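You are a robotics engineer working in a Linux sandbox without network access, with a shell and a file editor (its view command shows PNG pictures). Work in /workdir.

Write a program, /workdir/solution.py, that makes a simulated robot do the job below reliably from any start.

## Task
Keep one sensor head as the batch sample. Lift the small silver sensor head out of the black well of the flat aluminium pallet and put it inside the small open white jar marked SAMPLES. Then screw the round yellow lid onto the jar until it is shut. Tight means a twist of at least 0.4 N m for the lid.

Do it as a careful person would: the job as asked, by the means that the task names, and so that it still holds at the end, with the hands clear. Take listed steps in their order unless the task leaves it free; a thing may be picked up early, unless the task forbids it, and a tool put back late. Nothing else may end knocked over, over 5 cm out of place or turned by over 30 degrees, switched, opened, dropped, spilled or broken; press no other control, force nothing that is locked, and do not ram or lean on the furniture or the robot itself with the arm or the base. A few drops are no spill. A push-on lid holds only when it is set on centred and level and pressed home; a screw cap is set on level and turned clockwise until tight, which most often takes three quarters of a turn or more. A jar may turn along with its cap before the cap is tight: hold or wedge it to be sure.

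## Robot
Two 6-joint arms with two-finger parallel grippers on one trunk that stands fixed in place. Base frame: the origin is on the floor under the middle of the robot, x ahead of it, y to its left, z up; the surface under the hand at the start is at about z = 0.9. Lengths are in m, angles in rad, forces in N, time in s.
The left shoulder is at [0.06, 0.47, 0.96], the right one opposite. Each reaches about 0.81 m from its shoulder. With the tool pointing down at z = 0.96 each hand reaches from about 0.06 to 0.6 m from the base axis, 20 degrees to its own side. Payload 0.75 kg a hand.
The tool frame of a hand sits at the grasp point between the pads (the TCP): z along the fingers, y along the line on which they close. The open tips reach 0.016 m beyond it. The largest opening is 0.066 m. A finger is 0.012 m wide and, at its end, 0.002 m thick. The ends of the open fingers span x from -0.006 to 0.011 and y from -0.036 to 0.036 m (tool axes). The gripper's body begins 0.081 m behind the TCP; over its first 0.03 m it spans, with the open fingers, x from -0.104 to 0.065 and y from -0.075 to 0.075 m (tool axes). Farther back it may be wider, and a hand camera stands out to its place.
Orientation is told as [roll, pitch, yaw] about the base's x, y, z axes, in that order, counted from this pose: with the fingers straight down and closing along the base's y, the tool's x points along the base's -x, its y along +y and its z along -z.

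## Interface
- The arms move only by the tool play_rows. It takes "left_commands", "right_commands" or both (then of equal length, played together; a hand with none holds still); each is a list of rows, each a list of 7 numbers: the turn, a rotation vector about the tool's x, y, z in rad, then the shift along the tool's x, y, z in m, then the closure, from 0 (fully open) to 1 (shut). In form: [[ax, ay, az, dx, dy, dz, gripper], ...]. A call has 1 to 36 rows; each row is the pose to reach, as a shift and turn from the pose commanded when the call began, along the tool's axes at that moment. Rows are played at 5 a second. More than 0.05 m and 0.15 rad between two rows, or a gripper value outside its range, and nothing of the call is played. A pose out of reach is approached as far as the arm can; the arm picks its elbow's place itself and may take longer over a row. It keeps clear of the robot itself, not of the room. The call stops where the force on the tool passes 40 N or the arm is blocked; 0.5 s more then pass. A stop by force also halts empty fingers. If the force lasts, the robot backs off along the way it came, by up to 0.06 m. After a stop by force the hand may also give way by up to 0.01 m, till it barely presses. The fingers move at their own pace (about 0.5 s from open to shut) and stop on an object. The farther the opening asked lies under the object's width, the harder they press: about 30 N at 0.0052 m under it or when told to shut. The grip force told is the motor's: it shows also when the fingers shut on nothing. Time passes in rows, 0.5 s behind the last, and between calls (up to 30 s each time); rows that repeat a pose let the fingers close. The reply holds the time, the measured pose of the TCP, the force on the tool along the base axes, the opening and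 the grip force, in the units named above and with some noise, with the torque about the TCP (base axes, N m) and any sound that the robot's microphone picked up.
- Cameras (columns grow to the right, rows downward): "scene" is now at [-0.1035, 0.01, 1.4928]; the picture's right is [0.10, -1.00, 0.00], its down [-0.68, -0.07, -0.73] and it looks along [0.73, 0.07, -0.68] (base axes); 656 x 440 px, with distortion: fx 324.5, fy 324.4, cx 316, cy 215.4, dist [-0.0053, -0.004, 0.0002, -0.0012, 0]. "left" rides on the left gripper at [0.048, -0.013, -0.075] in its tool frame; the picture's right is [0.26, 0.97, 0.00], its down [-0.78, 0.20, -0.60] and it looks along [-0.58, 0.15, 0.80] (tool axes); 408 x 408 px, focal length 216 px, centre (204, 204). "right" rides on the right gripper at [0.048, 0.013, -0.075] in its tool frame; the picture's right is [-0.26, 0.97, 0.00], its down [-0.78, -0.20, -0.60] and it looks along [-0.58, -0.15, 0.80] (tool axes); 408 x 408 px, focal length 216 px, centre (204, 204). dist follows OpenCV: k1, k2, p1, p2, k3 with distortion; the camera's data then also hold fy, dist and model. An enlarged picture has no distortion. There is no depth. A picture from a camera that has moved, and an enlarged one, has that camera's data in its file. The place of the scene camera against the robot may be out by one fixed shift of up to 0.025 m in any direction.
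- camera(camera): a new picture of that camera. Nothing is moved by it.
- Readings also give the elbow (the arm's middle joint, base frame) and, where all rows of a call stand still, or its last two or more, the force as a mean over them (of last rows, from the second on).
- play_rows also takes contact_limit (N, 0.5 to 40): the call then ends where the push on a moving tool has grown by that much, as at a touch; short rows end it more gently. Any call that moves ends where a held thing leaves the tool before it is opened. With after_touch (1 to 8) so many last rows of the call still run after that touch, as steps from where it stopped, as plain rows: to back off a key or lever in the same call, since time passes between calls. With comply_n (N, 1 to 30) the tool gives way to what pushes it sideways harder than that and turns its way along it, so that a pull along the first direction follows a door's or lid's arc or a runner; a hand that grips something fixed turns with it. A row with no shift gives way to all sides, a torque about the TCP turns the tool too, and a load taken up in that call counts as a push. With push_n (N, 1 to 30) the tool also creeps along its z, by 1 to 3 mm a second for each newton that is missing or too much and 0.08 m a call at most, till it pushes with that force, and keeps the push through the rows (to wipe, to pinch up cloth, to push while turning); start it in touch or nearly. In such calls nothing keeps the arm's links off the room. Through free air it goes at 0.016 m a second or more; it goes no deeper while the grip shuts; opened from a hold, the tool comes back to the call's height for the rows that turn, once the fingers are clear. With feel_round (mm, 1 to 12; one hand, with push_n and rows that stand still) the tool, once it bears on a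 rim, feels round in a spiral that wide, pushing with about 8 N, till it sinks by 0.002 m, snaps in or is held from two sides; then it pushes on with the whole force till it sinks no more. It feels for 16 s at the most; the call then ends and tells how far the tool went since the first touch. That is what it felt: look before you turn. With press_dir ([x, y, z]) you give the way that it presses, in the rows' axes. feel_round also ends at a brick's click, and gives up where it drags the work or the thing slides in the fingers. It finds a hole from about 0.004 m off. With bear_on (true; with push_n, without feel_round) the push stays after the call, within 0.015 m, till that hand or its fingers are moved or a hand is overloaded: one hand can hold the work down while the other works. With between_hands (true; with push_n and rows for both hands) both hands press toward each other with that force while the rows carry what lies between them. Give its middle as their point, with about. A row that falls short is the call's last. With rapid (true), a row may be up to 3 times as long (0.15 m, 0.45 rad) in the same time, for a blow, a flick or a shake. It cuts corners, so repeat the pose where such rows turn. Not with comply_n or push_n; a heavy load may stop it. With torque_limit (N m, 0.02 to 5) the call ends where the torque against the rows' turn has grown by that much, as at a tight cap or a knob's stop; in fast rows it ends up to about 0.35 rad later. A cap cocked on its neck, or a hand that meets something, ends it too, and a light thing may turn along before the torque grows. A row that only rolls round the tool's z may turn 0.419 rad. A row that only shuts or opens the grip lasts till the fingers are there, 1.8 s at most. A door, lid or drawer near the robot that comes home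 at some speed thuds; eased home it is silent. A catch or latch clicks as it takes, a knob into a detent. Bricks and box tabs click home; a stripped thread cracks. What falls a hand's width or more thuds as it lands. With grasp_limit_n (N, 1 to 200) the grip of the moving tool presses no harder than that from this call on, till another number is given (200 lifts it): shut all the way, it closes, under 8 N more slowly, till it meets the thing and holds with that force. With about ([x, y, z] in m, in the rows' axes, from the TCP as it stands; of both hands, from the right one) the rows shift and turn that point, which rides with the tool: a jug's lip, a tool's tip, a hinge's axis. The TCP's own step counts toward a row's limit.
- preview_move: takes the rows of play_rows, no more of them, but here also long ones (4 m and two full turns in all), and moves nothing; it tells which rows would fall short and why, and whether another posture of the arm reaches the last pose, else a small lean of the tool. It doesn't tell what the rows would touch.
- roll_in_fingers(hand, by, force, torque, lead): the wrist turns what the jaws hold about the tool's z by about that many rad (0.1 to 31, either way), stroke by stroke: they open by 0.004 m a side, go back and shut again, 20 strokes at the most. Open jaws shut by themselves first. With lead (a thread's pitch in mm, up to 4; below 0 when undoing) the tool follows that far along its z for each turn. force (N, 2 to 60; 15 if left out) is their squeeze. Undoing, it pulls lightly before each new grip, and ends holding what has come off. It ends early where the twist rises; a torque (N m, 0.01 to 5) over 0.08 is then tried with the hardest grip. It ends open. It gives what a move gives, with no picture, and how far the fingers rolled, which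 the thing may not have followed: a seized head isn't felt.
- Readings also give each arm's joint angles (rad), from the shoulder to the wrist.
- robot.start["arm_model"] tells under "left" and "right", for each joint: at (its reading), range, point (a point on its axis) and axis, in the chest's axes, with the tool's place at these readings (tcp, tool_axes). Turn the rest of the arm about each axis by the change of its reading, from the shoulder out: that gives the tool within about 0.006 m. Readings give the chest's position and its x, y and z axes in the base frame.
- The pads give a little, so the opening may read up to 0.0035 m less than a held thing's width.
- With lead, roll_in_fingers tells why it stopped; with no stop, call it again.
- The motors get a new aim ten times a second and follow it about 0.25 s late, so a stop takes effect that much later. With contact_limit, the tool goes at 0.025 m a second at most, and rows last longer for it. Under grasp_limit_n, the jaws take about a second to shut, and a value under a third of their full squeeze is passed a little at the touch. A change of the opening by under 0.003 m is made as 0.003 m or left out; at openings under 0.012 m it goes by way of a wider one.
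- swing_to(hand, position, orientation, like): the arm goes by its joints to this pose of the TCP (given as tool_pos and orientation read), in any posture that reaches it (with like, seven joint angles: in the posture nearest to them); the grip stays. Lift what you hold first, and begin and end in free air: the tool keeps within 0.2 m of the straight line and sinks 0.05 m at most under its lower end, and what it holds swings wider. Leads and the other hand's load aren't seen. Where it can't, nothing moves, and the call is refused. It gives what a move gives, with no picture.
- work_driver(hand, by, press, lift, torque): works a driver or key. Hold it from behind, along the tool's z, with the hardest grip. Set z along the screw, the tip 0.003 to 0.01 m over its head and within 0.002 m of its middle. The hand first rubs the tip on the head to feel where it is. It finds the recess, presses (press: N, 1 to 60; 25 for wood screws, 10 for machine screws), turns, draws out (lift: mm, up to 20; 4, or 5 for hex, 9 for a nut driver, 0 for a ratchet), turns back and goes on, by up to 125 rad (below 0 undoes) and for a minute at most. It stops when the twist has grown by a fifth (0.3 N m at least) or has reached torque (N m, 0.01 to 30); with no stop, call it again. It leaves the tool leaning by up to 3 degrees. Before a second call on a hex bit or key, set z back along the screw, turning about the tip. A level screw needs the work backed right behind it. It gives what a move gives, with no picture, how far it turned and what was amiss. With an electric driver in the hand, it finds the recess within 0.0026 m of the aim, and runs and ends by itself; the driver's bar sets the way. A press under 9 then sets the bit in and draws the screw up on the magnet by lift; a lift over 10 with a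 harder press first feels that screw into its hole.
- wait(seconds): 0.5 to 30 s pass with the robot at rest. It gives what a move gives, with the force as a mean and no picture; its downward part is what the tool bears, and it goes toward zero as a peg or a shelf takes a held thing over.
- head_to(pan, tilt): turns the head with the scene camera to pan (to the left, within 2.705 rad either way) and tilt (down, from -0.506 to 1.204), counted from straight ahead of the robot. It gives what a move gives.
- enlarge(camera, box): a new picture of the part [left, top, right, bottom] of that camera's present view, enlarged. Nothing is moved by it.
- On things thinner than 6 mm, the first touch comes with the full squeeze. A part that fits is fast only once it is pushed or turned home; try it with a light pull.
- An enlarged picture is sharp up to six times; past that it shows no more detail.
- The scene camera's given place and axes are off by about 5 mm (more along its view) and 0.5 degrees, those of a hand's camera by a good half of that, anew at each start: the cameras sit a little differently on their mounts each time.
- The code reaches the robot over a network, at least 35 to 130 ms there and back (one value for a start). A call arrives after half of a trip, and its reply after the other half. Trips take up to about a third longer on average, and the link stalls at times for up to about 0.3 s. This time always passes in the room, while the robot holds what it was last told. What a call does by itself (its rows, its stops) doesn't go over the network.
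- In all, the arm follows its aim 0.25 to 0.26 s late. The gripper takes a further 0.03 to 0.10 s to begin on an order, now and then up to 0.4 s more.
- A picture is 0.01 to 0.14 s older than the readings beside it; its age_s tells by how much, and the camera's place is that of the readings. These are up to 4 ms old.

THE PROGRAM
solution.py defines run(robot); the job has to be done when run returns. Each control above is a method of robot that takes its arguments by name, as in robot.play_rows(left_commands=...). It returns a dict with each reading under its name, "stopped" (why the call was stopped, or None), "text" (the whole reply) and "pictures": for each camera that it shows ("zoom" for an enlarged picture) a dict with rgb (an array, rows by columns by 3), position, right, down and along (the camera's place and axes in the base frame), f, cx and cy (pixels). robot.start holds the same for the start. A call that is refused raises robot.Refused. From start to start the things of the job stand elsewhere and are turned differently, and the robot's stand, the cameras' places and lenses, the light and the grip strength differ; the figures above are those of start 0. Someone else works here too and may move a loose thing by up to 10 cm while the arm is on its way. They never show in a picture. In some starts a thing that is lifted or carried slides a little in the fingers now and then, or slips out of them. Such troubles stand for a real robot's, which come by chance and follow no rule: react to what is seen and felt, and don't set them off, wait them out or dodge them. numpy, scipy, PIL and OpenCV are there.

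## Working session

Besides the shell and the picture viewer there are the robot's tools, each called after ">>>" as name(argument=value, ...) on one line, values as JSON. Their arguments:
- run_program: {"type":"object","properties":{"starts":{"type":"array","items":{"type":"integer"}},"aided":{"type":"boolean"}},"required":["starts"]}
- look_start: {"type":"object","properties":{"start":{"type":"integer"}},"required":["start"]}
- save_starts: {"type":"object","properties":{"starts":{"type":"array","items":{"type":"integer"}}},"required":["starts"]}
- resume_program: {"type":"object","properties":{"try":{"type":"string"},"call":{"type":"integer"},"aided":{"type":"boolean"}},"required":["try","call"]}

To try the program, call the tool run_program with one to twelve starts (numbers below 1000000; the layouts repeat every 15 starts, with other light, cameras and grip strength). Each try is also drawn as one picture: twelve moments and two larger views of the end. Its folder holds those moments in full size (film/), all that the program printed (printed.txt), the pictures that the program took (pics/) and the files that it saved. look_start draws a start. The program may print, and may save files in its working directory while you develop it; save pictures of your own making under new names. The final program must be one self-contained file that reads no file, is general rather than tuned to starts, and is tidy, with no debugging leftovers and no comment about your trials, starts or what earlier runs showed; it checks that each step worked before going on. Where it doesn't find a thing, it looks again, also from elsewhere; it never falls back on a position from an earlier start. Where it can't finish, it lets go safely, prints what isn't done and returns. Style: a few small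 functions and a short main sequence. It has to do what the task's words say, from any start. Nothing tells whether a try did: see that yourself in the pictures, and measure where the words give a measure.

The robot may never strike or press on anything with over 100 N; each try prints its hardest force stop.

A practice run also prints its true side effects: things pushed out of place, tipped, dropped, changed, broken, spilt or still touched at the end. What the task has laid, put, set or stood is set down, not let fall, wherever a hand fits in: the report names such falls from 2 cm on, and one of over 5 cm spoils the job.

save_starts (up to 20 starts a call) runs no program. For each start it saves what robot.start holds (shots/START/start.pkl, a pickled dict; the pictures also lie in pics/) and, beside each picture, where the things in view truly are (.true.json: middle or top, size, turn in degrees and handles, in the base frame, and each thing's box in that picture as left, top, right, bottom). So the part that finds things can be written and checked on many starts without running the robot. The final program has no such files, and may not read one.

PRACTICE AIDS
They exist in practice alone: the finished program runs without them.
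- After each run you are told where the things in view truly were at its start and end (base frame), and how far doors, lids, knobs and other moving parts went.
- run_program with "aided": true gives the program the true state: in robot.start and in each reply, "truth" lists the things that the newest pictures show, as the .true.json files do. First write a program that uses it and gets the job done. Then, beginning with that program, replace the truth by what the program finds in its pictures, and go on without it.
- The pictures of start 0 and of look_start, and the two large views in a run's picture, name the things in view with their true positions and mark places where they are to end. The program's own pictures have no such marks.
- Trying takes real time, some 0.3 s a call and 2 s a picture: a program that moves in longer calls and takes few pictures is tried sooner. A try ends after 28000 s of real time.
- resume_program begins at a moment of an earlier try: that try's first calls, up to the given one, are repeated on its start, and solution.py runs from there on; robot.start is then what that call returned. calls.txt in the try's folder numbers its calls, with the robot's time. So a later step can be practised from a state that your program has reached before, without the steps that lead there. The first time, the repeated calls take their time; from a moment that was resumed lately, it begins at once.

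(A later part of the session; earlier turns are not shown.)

```bash
cd /workdir; ls; ls runs | tail -12; wc -l dev/*.py; cat dev/p0_head.py dev/dbg.py dev/p1_vision.py
```

```text
dev
pics
runs
shots
solution.py
start0
018_start10
018_start12
018_start5
018_start8
019_start16
019_start24
019_start3
019_start6
020_start17
020_start19
020_start24
020_start6
    10 dev/an1.py
    39 dev/an10.py
    13 dev/an11.py
    43 dev/an12.py
    19 dev/an13.py
    32 dev/an2.py
    10 dev/an3.py
    13 dev/an4.py
    56 dev/an5.py
    31 dev/an6.py
    25 dev/an7.py
    10 dev/an8.py
     9 dev/an9.py
    98 dev/base.py
    11 dev/common.py
    32 dev/dbg.py
    15 dev/dsheet.py
     5 dev/ks.py
    39 dev/p0_head.py
   268 dev/p1_old.py
   271 dev/p1_vision.py
   246 dev/p2_motion.py
   222 dev/p2_old.py
   324 dev/p3_old.py
   401 dev/p3_task.py
    15 dev/rel.py
    15 dev/sheet.py
     8 dev/tw.py
    67 dev/x1.py
    15 dev/x2.py
    26 dev/x3.py
  2388 total
from itertools import product

import cv2
import numpy as np
from scipy.ndimage import map_coordinates
from scipy.optimize import least_squares
from scipy.spatial.transform import Rotation

# Sizes of the parts (m).
LID_R, LID_H = 0.0217, 0.012
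MOUTH_R, NECK_R, RING_R, JAR_R, JAR_H = 0.0165, 0.0192, 0.022, 0.026, 0.048
RING_DROP, RING_EDGE_DROP = 0.0115, 0.0128
HEAD_SIZE = np.array([0.021, 0.013, 0.010])
WELL_H, SHUT_H = 0.016, 0.052
TABLE, FRONT, TILT = 0.9, 0.34, 0.49
FINGERTIP_PINCH, AXIS_PINCH = np.array([0.003, 0, 0.012]), np.array([0.0005, 0, 0.012])
OPENING, HOVER = 0.066, np.array([0.035, 0, 0.1])
WRIST, STRETCH = 0.2, 0.57
FINGER = np.array([[0.011, -0.002, 0.018], [-0.004, -0.002, 0.018], [0.011, 0.005, 0.018], [-0.03, -0.002, -0.06], [0.032, 0.05, -0.055], [-0.03, 0.05, -0.06]])
CAMERA_AXES = ("right", "down", "along")
PARKED = {"left": [0.28, 0.36, 1.13], "right": [0.28, -0.38, 1.13]}
JOINTS = [0, 1, 3, 4, 5, 6]
LEAD_LIMITS = np.array([[-15, -110, -30, -15, -20, -15], [15, 20, 20, 15, 15, 15]]) / 1000
UP = np.array([0.0, 0.0, 1.0])
DOWN_POSE = np.diag([-1.0, 1.0, -1.0])


def unit(v):
    return v / np.linalg.norm(v, axis=-1, keepdims=True)


def rot(vector):
    return Rotation.from_rotvec(vector).as_matrix()


def rotvec(matrix):
    return Rotation.from_matrix(matrix).as_rotvec()


import pickle
DEBUG = True
import builtins
_out = open('dbg.txt', 'w', buffering=1)
def print(*a, **k): builtins.print(*a, **k, file=_out)
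np.set_printoptions(precision=4, suppress=True, linewidth=200)
class Log:
    def __init__(self, robot):
        self.robot = robot; self.start = robot.start; self.Refused = robot.Refused; self.log = [('start', {}, robot.start)]
        self.T = {}; self.note(robot.start)
    def note(self, r):
        for t in r.get('truth') or []: self.T[t['name']] = t
    def __getattr__(self, name):
        def call(**kw):
            r = getattr(self.robot, name)(**kw)
            self.log.append((name, kw, r)); self.note(r)
            return r
        return call
    def save(self):
        pickle.dump(self.log, open('log.pkl', 'wb'))
    def tell(self, *names):
        for n in names:
            if n in self.T: print('   TRUE', n, {k: v for k, v in self.T[n].items() if k not in ('name', 'size', 'box')})
KEPT = []
def keep(tag, pic, **extra):
    KEPT.append((tag, pic, extra))
def run(robot):
    robot = Log(robot)
    try:
        main(robot)
    finally:
        robot.save(); pickle.dump(KEPT, open('data.pkl', 'wb'))
def project(pic, points):
    d = np.asarray(points) - pic["position"]
    depth = np.maximum(d @ pic["along"], 1e-3)
    return np.stack([pic["cx"] + pic["f"] * (d @ pic["right"]) / depth,
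                     pic["cy"] + pic["f"] * (d @ pic["down"]) / depth], -1)


def sample(image, uv):
    return map_coordinates(image, [uv[..., 1] - 0.5, uv[..., 0] - 0.5], order=1, mode="nearest")


def in_view(pic, uv, margin=2):
    return ((uv > margin) & (uv < np.array(pic["rgb"].shape[1::-1]) - margin)).all(-1)


def brightness(pic, blur=1.0):
    """Log brightness, so that contrasts don't depend on the light."""
    return cv2.GaussianBlur(np.log(pic["rgb"].astype(np.float32).mean(2) + 10), (0, 0), blur)


def yellowness(pic, blur=1.0, relative=True):
    rgb = cv2.GaussianBlur(pic["rgb"].astype(np.float32), (0, 0), blur)
    level = np.minimum(rgb[..., 0], rgb[..., 1])
    return (level - rgb[..., 2]) / (rgb[..., 0] + 25 if relative else 150)


def edge_normals(pic, points, tangents):
    uv = project(pic, points)
    t = unit(project(pic, points + 1e-4 * tangents) - uv)
    return uv, np.stack([t[..., 1], -t[..., 0]], -1)


def find_edges(pic, image, points, tangents, reach, least):
    """For each model point, the steepest rise of the image across the model's edge."""
    uv, normal = edge_normals(pic, points, tangents)
    span = max(2.0, reach * pic["f"] / np.mean((points - pic["position"]) @ pic["along"]))
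    steps = np.arange(-span - 1.5, span + 1.5, 0.25)
    profile = sample(image, uv[:, None] + steps[:, None] * normal[:, None])
    rise = profile[:, 12:] - profile[:, :-12]
    best = rise.argmax(1)
    found = uv + steps[best + 6, None] * normal
    good = (rise.max(1) > least) & (best > 0) & (best < rise.shape[1] - 1) & in_view(pic, found)
    return found, normal, good


def fit_edges(edges, x, spread, reaches):
    """Fit the parameters x so that the model's edges lie on those of the pictures.

    edges: (picture, image, least rise, model), where model(x) gives points, tangents and which are visible.
    Returns x and, for each edge, the share of its points that lie on an edge of the picture."""
    prior = x = np.array(x, float)
    for reach in reaches:
        seen = []
        for pic, image, least, model in edges:
            points, tangents, visible = model(x)
            found, normal, good = find_edges(pic, image, points, tangents, reach, least)
            scale = np.mean((points - pic["position"]) @ pic["along"]) / pic["f"]
            seen.append((pic, model, found, normal * scale, good & visible))

        def misses(x):
            return [((project(pic, model(x)[0]) - found) * normal).sum(1)[good] for pic, model, found, normal, good in seen]

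        x = least_squares(lambda x: np.concatenate([m / (0.2 * reach) for m in misses(x)] + [0.3 * (x - prior) / spread]),
                          x, loss="cauchy", x_scale=spread, max_nfev=25).x
    return x, [np.sum(np.abs(m) < 0.5 * reaches[-1]) / len(s[4]) for m, s in zip(misses(x), seen)]


def axis_of(x):
    return unit(np.array([x[3], x[4], 1.0]))


def circle(centre, axis, radius, n=90):
    """Points and tangents of a circle; seen from above, its edge normals point inward."""
    u = unit(np.cross([0, 1, 0], axis))
    angle = np.linspace(0, 2 * np.pi, n, endpoint=False)[:, None]
    out = np.cos(angle) * u + np.sin(angle) * np.cross(axis, u)
    return centre + radius * out, np.cross(axis, out)


def hidden_by(eye, points, centre, axis, radius):
    """Which points lie behind this disc?"""
    rays = points - eye
    cut = eye + rays * (((centre - eye) @ axis) / (rays @ axis))[:, None]
    return np.linalg.norm(cut - centre, axis=1) < radius


def fit_lid(pic, top, tilt=0.1):
    """Centre of the lid's top and its axis, or None."""
    def rim(x):
        return *circle(x[:3], axis_of(x), LID_R), True

    edges = [(pic, yellowness(pic, relative=False), 0.05, rim)]
    x, (share,) = fit_edges(edges, [*top, 0, 0], [0.02, 0.02, 0.02, tilt, tilt], (0.004, 0.002, 0.001, 0.0005))
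    return (x[:3], axis_of(x)) if share > 0.6 else None


def fit_held_lid(pic, top, axis=UP, height=LID_H):
    """The same for a lid in the air, by its outline: the far half of its top and the near half of its foot."""
    def half(drop, side):
        def model(x):
            points, tangents = circle(x[:3] - drop * axis_of(x), axis_of(x), LID_R)
            toward = unit(np.cross(axis_of(x), np.cross(pic["position"] - x[:3], axis_of(x))))
            return points, tangents, side * np.cross(tangents, axis_of(x)) @ toward > (0.6 if drop else 0.1)
        return model

    yellow = yellowness(pic, relative=False)
    edges = [(pic, yellow, 0.08, half(0, -1)), (pic, yellow, 0.08, half(height, 1))]
    x, shares = fit_edges(edges, [*top, *axis[:2] / axis[2]], [0.01, 0.01, 0.01, 0.1, 0.1], (0.004, 0.002, 0.001, 0.0005))
    if DEBUG: print('held shares', shares)
    return (x[:3], axis_of(x)) if shares[0] > 0.3 and shares[1] > 0.15 else None


def fit_jar(pic, mouth, partly=False, lid=None):
    """Centre of the jar's mouth and its axis, or None. partly: it is half hidden, perhaps by a lid (top, axis)."""
    eye = pic["position"]

    def edge(radius, drop, sign):
        def model(x):
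            points, tangents = circle(x[:3] - drop * axis_of(x), axis_of(x), radius)
            visible = ~hidden_by(eye, points, x[:3], axis_of(x), NECK_R + 0.0005) if drop else np.ones(len(points), bool)
            for depth in (0, LID_H) if lid else ():
                visible &= ~hidden_by(eye, points, lid[0] - depth * lid[1], lid[1], LID_R + 0.0015)
            return points, sign * tangents, visible
        return model

    yellow, bright = yellowness(pic), brightness(pic)
    white = np.percentile(sample(bright, project(pic, circle(mouth, UP, 0.018)[0])), 85)
    edges = [(pic, np.exp(2 * np.minimum(bright - white, 0.15)), 0.05, edge(MOUTH_R, 0, -1)),
             (pic, yellow, 0.08, edge(NECK_R, RING_DROP, -1)),
             (pic, yellow, 0.08, edge(RING_R, RING_EDGE_DROP, 1))]
    spread = [0.005, 0.005, 0.001, 1e-4, 1e-4] if partly else [0.02, 0.02, 0.02, 0.1, 0.1]
    x, shares = fit_edges(edges, [*mouth, 0, 0], spread, (0.0025, 0.0015, 0.0008, 0.0005))
    if DEBUG: print('jar shares', np.round(shares, 2))
    return (x[:3], axis_of(x)) if (shares[2] > 0.15 if partly else shares[0] > 0.6) else None


def fit_shut_jar(pic, top):
    """The same for a lid on the jar, whose yellow ring lies just under it."""
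    return fit_held_lid(pic, top, height=SHUT_H - JAR_H + RING_EDGE_DROP)


def spot_tilted_lid(pic, top, axis):
    """Top of the lid on the tilted jar, at the given height, by the outline of its yellow; or None."""
    rim, out = circle(top, axis, LID_R, 36)[0], circle(0 * UP, axis, 0.0025, 36)[0]
    near = unit(out) @ unit(np.cross(axis, np.cross(pic["position"] - top, axis)))
    drop = np.where(near > 0, SHUT_H - JAR_H + RING_EDGE_DROP, 0)[:, None] * axis
    across = out - 0.0025 * np.sign(near)[:, None] * axis * np.abs(near)[:, None]
    grid = np.mgrid[-0.03:0.03:0.001, -0.03:0.03:0.001, 0:1].reshape(3, -1).T
    yellow = np.clip(yellowness(pic) / 0.4, 0, 1)
    inside, outside = (sample(yellow, project(pic, rim - drop + side * across + grid[:, None])) for side in (-0.5, 0.5))
    score = (inside - outside).mean(1) + sample(yellow, project(pic, (rim + top) / 2 + grid[:, None])).mean(1)
    if DEBUG: print('tilted score', score.max(), grid[score.argmax()])
    return top + grid[score.argmax()] if score.max() > 0.9 else None


def finger_outline(side, width):
    """The outline of a fingertip in the tool's frame, as the hand camera sees it."""
    corners = np.array([[-0.0039, 0, 0.004], [-0.0016, 0, 0.016], [0.0085, 0, 0.016],
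                        [0.0085, 0.0016, 0.016], [0.0105, 0.0083, 0.004]])
    corners = (corners + [0, width / 2, 0]) * [1, side, 1]
    steps = np.diff(corners, axis=0)
    points = corners[:-1, None] + np.linspace(0.15, 0.85, 12)[:, None] * steps[:, None]
    return points.reshape(-1, 3), side * np.repeat(unit(steps), 12, 0)


def fit_camera_shift(pics, width):
    """How far the hand camera sits from its stated place, from a picture of each fingertip (tool frame)."""
    grid = np.mgrid[-0.009:0.009:0.0004, -0.009:0.009:0.0004, 0:1].reshape(3, -1).T
    edges, shifts = [], []
    for side, pic in zip((-1, 1), pics):
        image, (points, tangents) = brightness(pic), finger_outline(side, width)
        uv, normal = edge_normals(pic, points + grid[:, None], tangents)
        score = np.clip(sample(image, uv + 5 * normal) - sample(image, uv - 5 * normal), -0.25, 0.25).mean(1)
        shifts.append(grid[score.argmax()])
        edges.append((pic, image, 0.06, lambda x, p=points, t=tangents: (p + x, t, True)))
    sight = np.array([0.0035, 0, 0.016]) - pics[0]["position"]
    x, shares = fit_edges(edges, np.mean(shifts, 0) - sight * (shifts[1][1] - shifts[0][1]) / width, [0.01] * 3, (0.0012, 0.0006))
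    return -x if min(shares) > 0.7 and np.linalg.norm(x) < 0.014 else None


def top_view(pic, image, centre, half, step, turn=0.0):
    """The image laid out on the level plane through centre, with the grid of places that it covers."""
    ticks = np.arange(-half, half, step)
    grid = centre + np.stack(np.broadcast_arrays(ticks[:, None], ticks[None], 0.0), -1) @ rot(turn * UP).T
    uv = project(pic, grid)
    view = sample(image, uv)
    view[~in_view(pic, uv, 0)] = np.median(view)
    return view, grid


def ring_mean(view, inner, outer, step, part=None):
    """Mean of the view over a ring round each place; part: over that sixth of the ring alone."""
    n = int(outer / step) + 1
    i, j = np.mgrid[-n:n + 1, -n:n + 1] * step
    kernel = np.clip((np.hypot(i, j) - inner) / step + 0.5, 0, 1) * np.clip((outer - np.hypot(i, j)) / step + 0.5, 0, 1)
    if part is not None:
        kernel *= np.cos(np.arctan2(j, i) - part * np.pi / 3) > 0.86
    return cv2.filter2D(view, -1, (kernel / kernel.sum()).astype(np.float32))


def best_place(pic, near, half, scorer, heights):
    """The best-scoring place round near, tried at several heights. Returns the score and the place."""
    found = []
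    for height in heights:
        score, grid = scorer(near + height * UP, half)
        i = np.unravel_index(score.argmax(), score.shape)
        found.append((score[i], grid[i]))
    return max(found, key=lambda f: f[0])


def spot_lid(pic, near, half, heights=(0,), step=0.001):
    """Top of the lid: a yellow disc with no yellow round it."""
    yellow = np.clip(yellowness(pic) / 0.5, 0, 1) * np.clip(yellowness(pic, relative=False) / 0.5, 0, 1)

    def scorer(centre, half):
        view, grid = top_view(pic, yellow, centre, half + 0.03, step)
        inside = np.min([ring_mean(view, 0, 0.020, step, k) for k in range(6)], 0)
        return inside - 0.5 * ring_mean(view, 0.0225, 0.027, step) - ring_mean(view, 0.034, 0.04, step), grid

    score, place = best_place(pic, near, half, scorer, heights)
    if DEBUG: print('lid score',score)
    return place if score > 0.55 else None


def spot_jar(pic, near, half, heights=(0,), step=0.001):
    """Mouth of the jar: a bright rim round a darker hole, with a yellow ring below it."""
    bright, yellow = brightness(pic, 0.5), np.clip(yellowness(pic, 0.5) / 0.4, 0, 1)

    def scorer(centre, half):
        view, grid = top_view(pic, bright, centre, half + 0.03, step)
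        rim = [ring_mean(view, 0.017, 0.019, step, k) - ring_mean(view, 0.011, 0.015, step, k) for k in range(6)]
        below = top_view(pic, yellow, centre - RING_DROP * UP, half + 0.03, step)[0]
        ring = ring_mean(below, 0.019, 0.022, step) - ring_mean(below, 0.025, 0.03, step) - ring_mean(below, 0, 0.015, step)
        return np.clip(np.clip(rim, -0.4, 0.4).mean(0), 0, None) / 0.4 * np.clip(ring / 0.3, 0, 1), grid

    score, place = best_place(pic, near, half, scorer, heights)
    if DEBUG: print('jar score',score)
    return place if score > 0.3 else None


def match_head(pic, near, half, heights, ray, step, turns):
    """Middle of the sensor head's top and the direction of its length, by its outline and dark window; or None."""
    red = cv2.GaussianBlur(np.log(pic["rgb"][..., 0].astype(np.float32) + 10), (0, 0), 0.6)
    size, found = np.round(HEAD_SIZE[:2] / step / 2.02).astype(int), []
    i, j = np.mgrid[1 - size[0]:size[0], 1 - size[1]:size[1]] * step
    face = np.interp(np.maximum(np.abs(i + 0.0041) - 0.0003, np.abs(j)), [0.0026, 0.0032, 0.0039, 0.0045], [0.4, 0, 0, 1])
    inner = tuple(slice(n, -n) for n in size)
    for height, turn in product(heights, np.linspace(0, 2 * np.pi, turns, endpoint=False)):
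        view, grid = top_view(pic, red, near + height * ray, half + 0.012, step, turn)
        edges = [cv2.blur(np.tanh(slope / 0.05), along) for slope, along in
                 zip(np.gradient(view), [(2 * size[1] - 3, 1), (1, 2 * size[0] - 3)])]
        outline = np.mean([np.abs(np.roll(edges[k], side * size[k], k)[inner]) for k in (0, 1) for side in (-1, 1)], 0)
        window = cv2.matchTemplate(view, face.astype(np.float32), cv2.TM_CCOEFF_NORMED)[1:-1, 1:-1]
        score = outline * (1 + 2 * np.maximum(window, 0)) / 3
        best = np.unravel_index(score.argmax(), score.shape)
        found.append((score[best], grid[inner][best], rot(turn * UP)[:, 0]))
    score, top, length = max(found, key=lambda f: f[0])
    if DEBUG: print('head score %.2f' % score, top - near)
    return (top, length) if score > 0.55 else None


def spot_head(pic, near, half, heights=(0,)):
    found = match_head(pic, near, half, heights, UP, 0.0007 if half < 0.15 else 0.001, 24)
    return found and found[0]


def fit_head(pic, top):
    """The head lies in the well or on the table; its size in the picture tells which."""
    ray = top - pic["position"]
    return match_head(pic, top, 0.012, (-WELL_H, 0, WELL_H), ray / ray[2], 0.0003, 72)
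```

```bash
cd /workdir; cat dev/p2_motion.py
```

```text
class Trouble(Exception):
    """A step hasn't worked; it may be tried again."""


def check(condition, complaint):
    if not condition:
        raise Trouble(complaint)


def attitude(yaw, lean=0.0):
    """Tool axes with the tool's -x toward yaw and the fingers leaning from plumb toward its +x."""
    return rot(yaw * UP) @ DOWN_POSE @ rot([0, lean, 0])


class Arm:
    """One arm and its camera. Poses are levelled by what the camera has seen; moves allow for the joints' friction."""

    def __init__(self, robot, name):
        self.robot, self.name, self.reply = robot, name, robot.start
        model, chest = robot.start["arm_model"][name], np.array(robot.start["chest axes"])
        origin = np.array(robot.start["chest position"])
        self.zero, self.range = np.array(model["at"])[JOINTS], np.array(model["range"])[JOINTS]
        self.pivots = np.array(model["point"])[JOINTS] @ chest + origin
        self.axes = unit(np.array(model["axis"])[JOINTS] @ chest)
        self.tool = np.array(model["tcp"]) @ chest + origin, rot(rotvec((np.array(model["tool_axes"]) @ chest).T))
        self.shoulder, self.aim = self.pivots[1], self.zero
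        self.lead = np.array([[-4, -50, -6, -4, -4, -4], [4, 5, 6, 4, 4, 4]]) / 1000
        self.skew, self.table, self.closure, self.calibrated = np.eye(3), TABLE, 0.0, False
        self.mount = in_frame(robot.start["pictures"][name], self.place, self.facing)
        self.load, self.taken, self.stopped = None, None, False
        self.swing(np.array(PARKED[name]), DOWN_POSE)

    def __getitem__(self, reading):
        return np.array(self.reply[f"{self.name}_{reading}"])

    @property
    def place(self):
        return self["tool_pos"]

    @property
    def facing(self):
        return self.skew.T @ Rotation.from_euler("xyz", self["orientation"]).as_matrix() @ DOWN_POSE

    @property
    def joints(self):
        return self.inverse(self.place, self.facing, self["joint angles"][JOINTS])

    @property
    def twist(self):
        """The clockwise torque that the wrist puts on what it holds."""
        return -self["moment"] @ self.skew @ self.facing[:, 2]

    @property
    def holding(self):
        return bool(self.load and self["width"] > 0.006)

    def forward(self, joints):
        turn, shift, axes, pivots = np.eye(3), np.zeros(3), [], []
        for axis, pivot, step in zip(self.axes, self.pivots, rot(self.axes * (joints - self.zero)[:, None])):
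            axes.append(turn @ axis)
            pivots.append(turn @ pivot + shift)
            shift, turn = shift + turn @ (pivot - step @ pivot), turn @ step
        place = turn @ self.tool[0] + shift
        return place, turn @ self.tool[1], np.hstack([np.cross(axes, place - np.array(pivots)), axes]).T

    def inverse(self, place, facing, joints):
        for _ in range(40):
            here, turn, jacobian = self.forward(joints)
            miss = np.r_[place - here, rotvec(self.skew @ facing @ turn.T)]
            if np.abs(miss).max() < 1e-5:
                break
            step = np.linalg.solve(jacobian.T @ jacobian + 1e-5 * np.eye(6), jacobian.T @ miss)
            joints = joints + step * min(1, 0.3 / np.abs(step).max())
        return joints

    def overreach(self, place, facing):
        """How far this pose lies beyond the reach in which the arm can be steered well, measured level."""
        wrist = place - WRIST * self.skew @ facing[:, 2] - self.shoulder
        return np.linalg.norm(wrist[..., :2], axis=-1) - np.sqrt(STRETCH ** 2 - wrist[..., 2] ** 2)

    def within_reach(self, place, facing):
        outward = unit((place - WRIST * self.skew @ facing[:, 2] - self.shoulder) * [1, 1, 0])
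        return place - max(0, self.overreach(place, facing) - 0.015) * outward

    def heading(self, place):
        """The direction from the shoulder to this place."""
        return np.arctan2(*(place - self.shoulder)[1::-1])

    def play(self, aims, hold=0, **options):
        """Send the joints through these aims, as rows of the tool."""
        path = [self.aim]
        for aim in aims:
            (p0, r0, _), (p1, r1, _) = self.forward(path[-1]), self.forward(aim)
            count = 1 + int(max(np.linalg.norm(p1 - p0) / 0.045, np.linalg.norm(rotvec(r0.T @ r1)) / 0.135))
            path += list(np.linspace(path[-1], aim, count + 1)[1:])
        path = path[1:] + path[-1:] * hold
        for first in range(0, len(path), 36):
            origin, axes, _ = self.forward(self.aim)
            poses = [self.forward(aim) for aim in path[first:first + 36]]
            rows = [np.r_[rotvec(axes.T @ turn), axes.T @ (place - origin), self.closure].tolist() for place, turn, _ in poses]
            self.reply = self.robot.play_rows(**{self.name + "_commands": rows}, **options)
            self.aim = path[first:first + 36][-1]
            if self.reply["stopped"]:
                self.aim, self.stopped = self.joints, True
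                if DEBUG: print('STOP', self.name, self.reply['text'])
                raise Trouble(self.reply["stopped"])
            check(self.holding or not self.load, f"the {self.load} has slipped out of the fingers")

    def move(self, place, facing, step=0.03):
        """Go along a straight line. Each joint's aim leads it by what its friction has been seen to need."""
        here, joints, place = self.place, self.joints, self.within_reach(place, facing)
        start, goal = joints, self.inverse(place, facing, joints)
        goal[5] = np.clip((goal[5] + np.pi) % (2 * np.pi) - np.pi, -3, 3)
        count = 1 + int(max(np.linalg.norm(place - here) / step, np.abs(goal - start).max() / 0.11))
        lead, since, way, aims = self.aim - joints, joints, np.zeros(6), []
        for part in np.arange(1, count + 1) / count:
            between = start + part * (goal - start)
            ahead = self.inverse(here + part * (place - here), self.skew.T @ self.forward(between)[1], between)
            moving = np.abs(ahead - since) > 0.0012
            way, since = np.where(moving, np.sign(ahead - since), way), np.where(moving, ahead, since)
            needed = np.select([way < 0, way > 0], self.lead, lead)
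            aims += [joints + needed] * int(np.abs(needed - lead).max() > 0.02) + [ahead + needed]
            joints, lead = ahead, needed
        self.play(aims, hold=1)
        self.learn(way)
        if DEBUG: print(f"  mv {self.name[0]} t={self.reply['t']:.0f} to {np.round(place,4)} err {np.round(1000*(self.place-place),1)} rot {np.round(1000*rotvec(self.facing@facing.T))} lead {np.round(1000*(self.aim-self.joints)).astype(int)} el {self.joints[2]:.2f} Fz {self['force'][2]} w {self['width']}")

    def learn(self, way):
        self.lead = np.clip(np.where([way < 0, way > 0], self.aim - self.joints, self.lead), *LEAD_LIMITS)

    def nudge(self, place, within):
        """Take out a small error by the shoulder and the wrist alone. Returns which way each joint was sent."""
        joints, step = self.joints, np.zeros(6)
        jacobian = self.forward(joints)[2][:3]
        step[[1, 3, 4]] = np.clip(np.linalg.solve(jacobian[:, [1, 3, 4]], place - self.place), -0.04, 0.04)
        way = np.sign(step) * (np.abs(step) * np.linalg.norm(jacobian, axis=0) > within * np.array([1, 1.5, 1, 0.6, 0.6, 1]))
        if way.any():
            self.play([np.select([way < 0, way > 0], joints + step + self.lead, self.aim)], hold=1)
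            if DEBUG: print(f"   nd err {np.round(1000*(self.place-place),1)} step {np.round(1000*(step*np.abs(way))[[1,3,4]])} lead {np.round(1000*(self.aim-self.joints)).astype(int)} q5 {joints[4]:.2f} Fz {self['force'][2]}")
        return way

    def adjust(self, place, within):
        for _ in range(4):
            self.learn(self.nudge(place, within))

    def settle(self, place, facing, within=0.001, step=0.03):
        """Move, then take out what the readings show to be left over."""
        place = self.within_reach(place, facing)
        for _ in range(3):
            self.move(place, facing, step)
            if np.linalg.norm((self.place - place) * [1, 1, 0.4]) < 0.004 and np.linalg.norm(rotvec(self.facing @ facing.T)) < 0.025:
                break
        self.adjust(place, within)

    def travel(self, place, facing):
        """Move in free air, first rising till what the hand holds would pass over the jar."""
        if self.place[2] < self.table + 0.08:
            self.move(np.r_[self.place[:2], self.table + 0.09], self.facing, step=0.012)
        self.move(place, facing)

    def lower(self, place, give):
        """Go down to place in short steps, but stop when the tool stays behind by more than give."""
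        for height in np.linspace(self.place[2], place[2], 2 + int(abs(self.place[2] - place[2]) / 0.0025))[1:]:
            self.nudge(np.r_[place[:2], height], 0.0006)
            if self.place[2] - height > give:
                break

    def roll(self, angle, **options):
        """Turn the last joint alone; clockwise from behind is positive."""
        self.play([self.aim - [0, 0, 0, 0, 0, angle]], hold=1, **options)

    def swing(self, place, facing):
        orientation = Rotation.from_matrix(self.skew @ facing @ DOWN_POSE).as_euler("xyz")
        self.reply = self.robot.swing_to(hand=self.name, position=place.tolist(), orientation=orientation.tolist(),
                                         like=self["joint angles"].tolist())
        self.aim, self.stopped = self.inverse(place, facing, self.joints), False

    def grip(self, width, **options):
        self.closure, self.load = float(np.clip(1 - width / OPENING, 0, 1)), None
        self.play([self.aim], hold=2, **options)
        return float(self["width"])

    def seize(self, thing, width):
        self.taken = self.place, self.facing
        if abs(self.grip(0) + 0.0015 - width) > 0.004:
            self.grip(min(width + 0.02, OPENING))
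            raise Trouble(f"the fingers have missed the {thing}")
        self.load = thing

    def set_down(self, place, facing):
        """Lower what the hand holds till it stands, with the tool at about this place; let go and rise clear."""
        if self.holding:
            self.settle(place + 0.004 * UP, facing, within=0.003, step=0.01)
            self.lower(place - 0.005 * UP, give=0.002)
        self.grip(min(self["width"] + 0.025, OPENING) if self.holding else OPENING)
        self.move(self.place + 0.05 * UP, facing, step=0.012)

    def put_back(self):
        self.travel(self.taken[0] + 0.08 * UP, self.taken[1])
        self.set_down(*self.taken)

    def mounted(self, pic):
        """The picture with its camera where it truly is against the fingers and the vertical."""
        return dict(pic, position=self.place + self.facing @ self.mount["position"],
                    **{axis: pic[axis] @ self.skew for axis in CAMERA_AXES})

    def look(self):
        """A whole picture, with the fingers painted out."""
        pic = self.mounted(self.robot.camera(camera=self.name)["pictures"][self.name])
        pic["rgb"] = pic["rgb"].copy()
        for side in (-1, 1):
            corners = (FINGER + [0, self["width"] / 2, 0]) * [1, side, 1]
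            cv2.fillConvexPoly(pic["rgb"], cv2.convexHull(project(self.mount, corners).astype(np.int32)), (255, 255, 255))
        if DEBUG: keep('look', pic)
        return pic

    def zoom(self, point, radius):
        """An enlarged picture of what lies round this point."""
        pic = self.mounted(enlarge(self.robot, self.name, self.mount, (point - self.place) @ self.facing, radius))
        if DEBUG: keep('zoom', pic, near=point, place=self.place, facing=self.facing, width=self['width'], arm=self.name, truth=dict(self.robot.T))
        return pic

    def level(self, axis):
        """Take this axis, of a thing that stands on the table, to be the true vertical."""
        self.skew = self.skew @ rot(np.cross(UP, axis))

    def calibrate(self):
        """Find the camera's place on its mount from the open fingertips, which need a light ground behind them."""
        tips = [self.zoom(self.place + self.facing @ [0, side * 0.034, 0.014], 0.015) for side in (-1, 1)]
        shift = fit_camera_shift([in_frame(pic, self.place, self.facing) for pic in tips], self["width"])
        if DEBUG: print('camera shift', shift)
        if shift is not None:
            self.mount["position"], self.calibrated = self.mount["position"] + shift, True


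def in_frame(pic, origin, axes):
    return dict(pic, position=(pic["position"] - origin) @ axes, **{axis: pic[axis] @ axes for axis in CAMERA_AXES})


def enlarge(robot, camera, pic, point, radius):
    size = np.array(pic["rgb"].shape[1::-1])
    half = int(np.clip(radius * pic["f"] / np.linalg.norm(point - pic["position"]), 34, size.min() // 2))
    u, v = np.clip(project(pic, point), half, size - half).astype(int).tolist()
    return robot.enlarge(camera=camera, box=[u - half, v - half, u + half, v + half])["pictures"]["zoom"]
```

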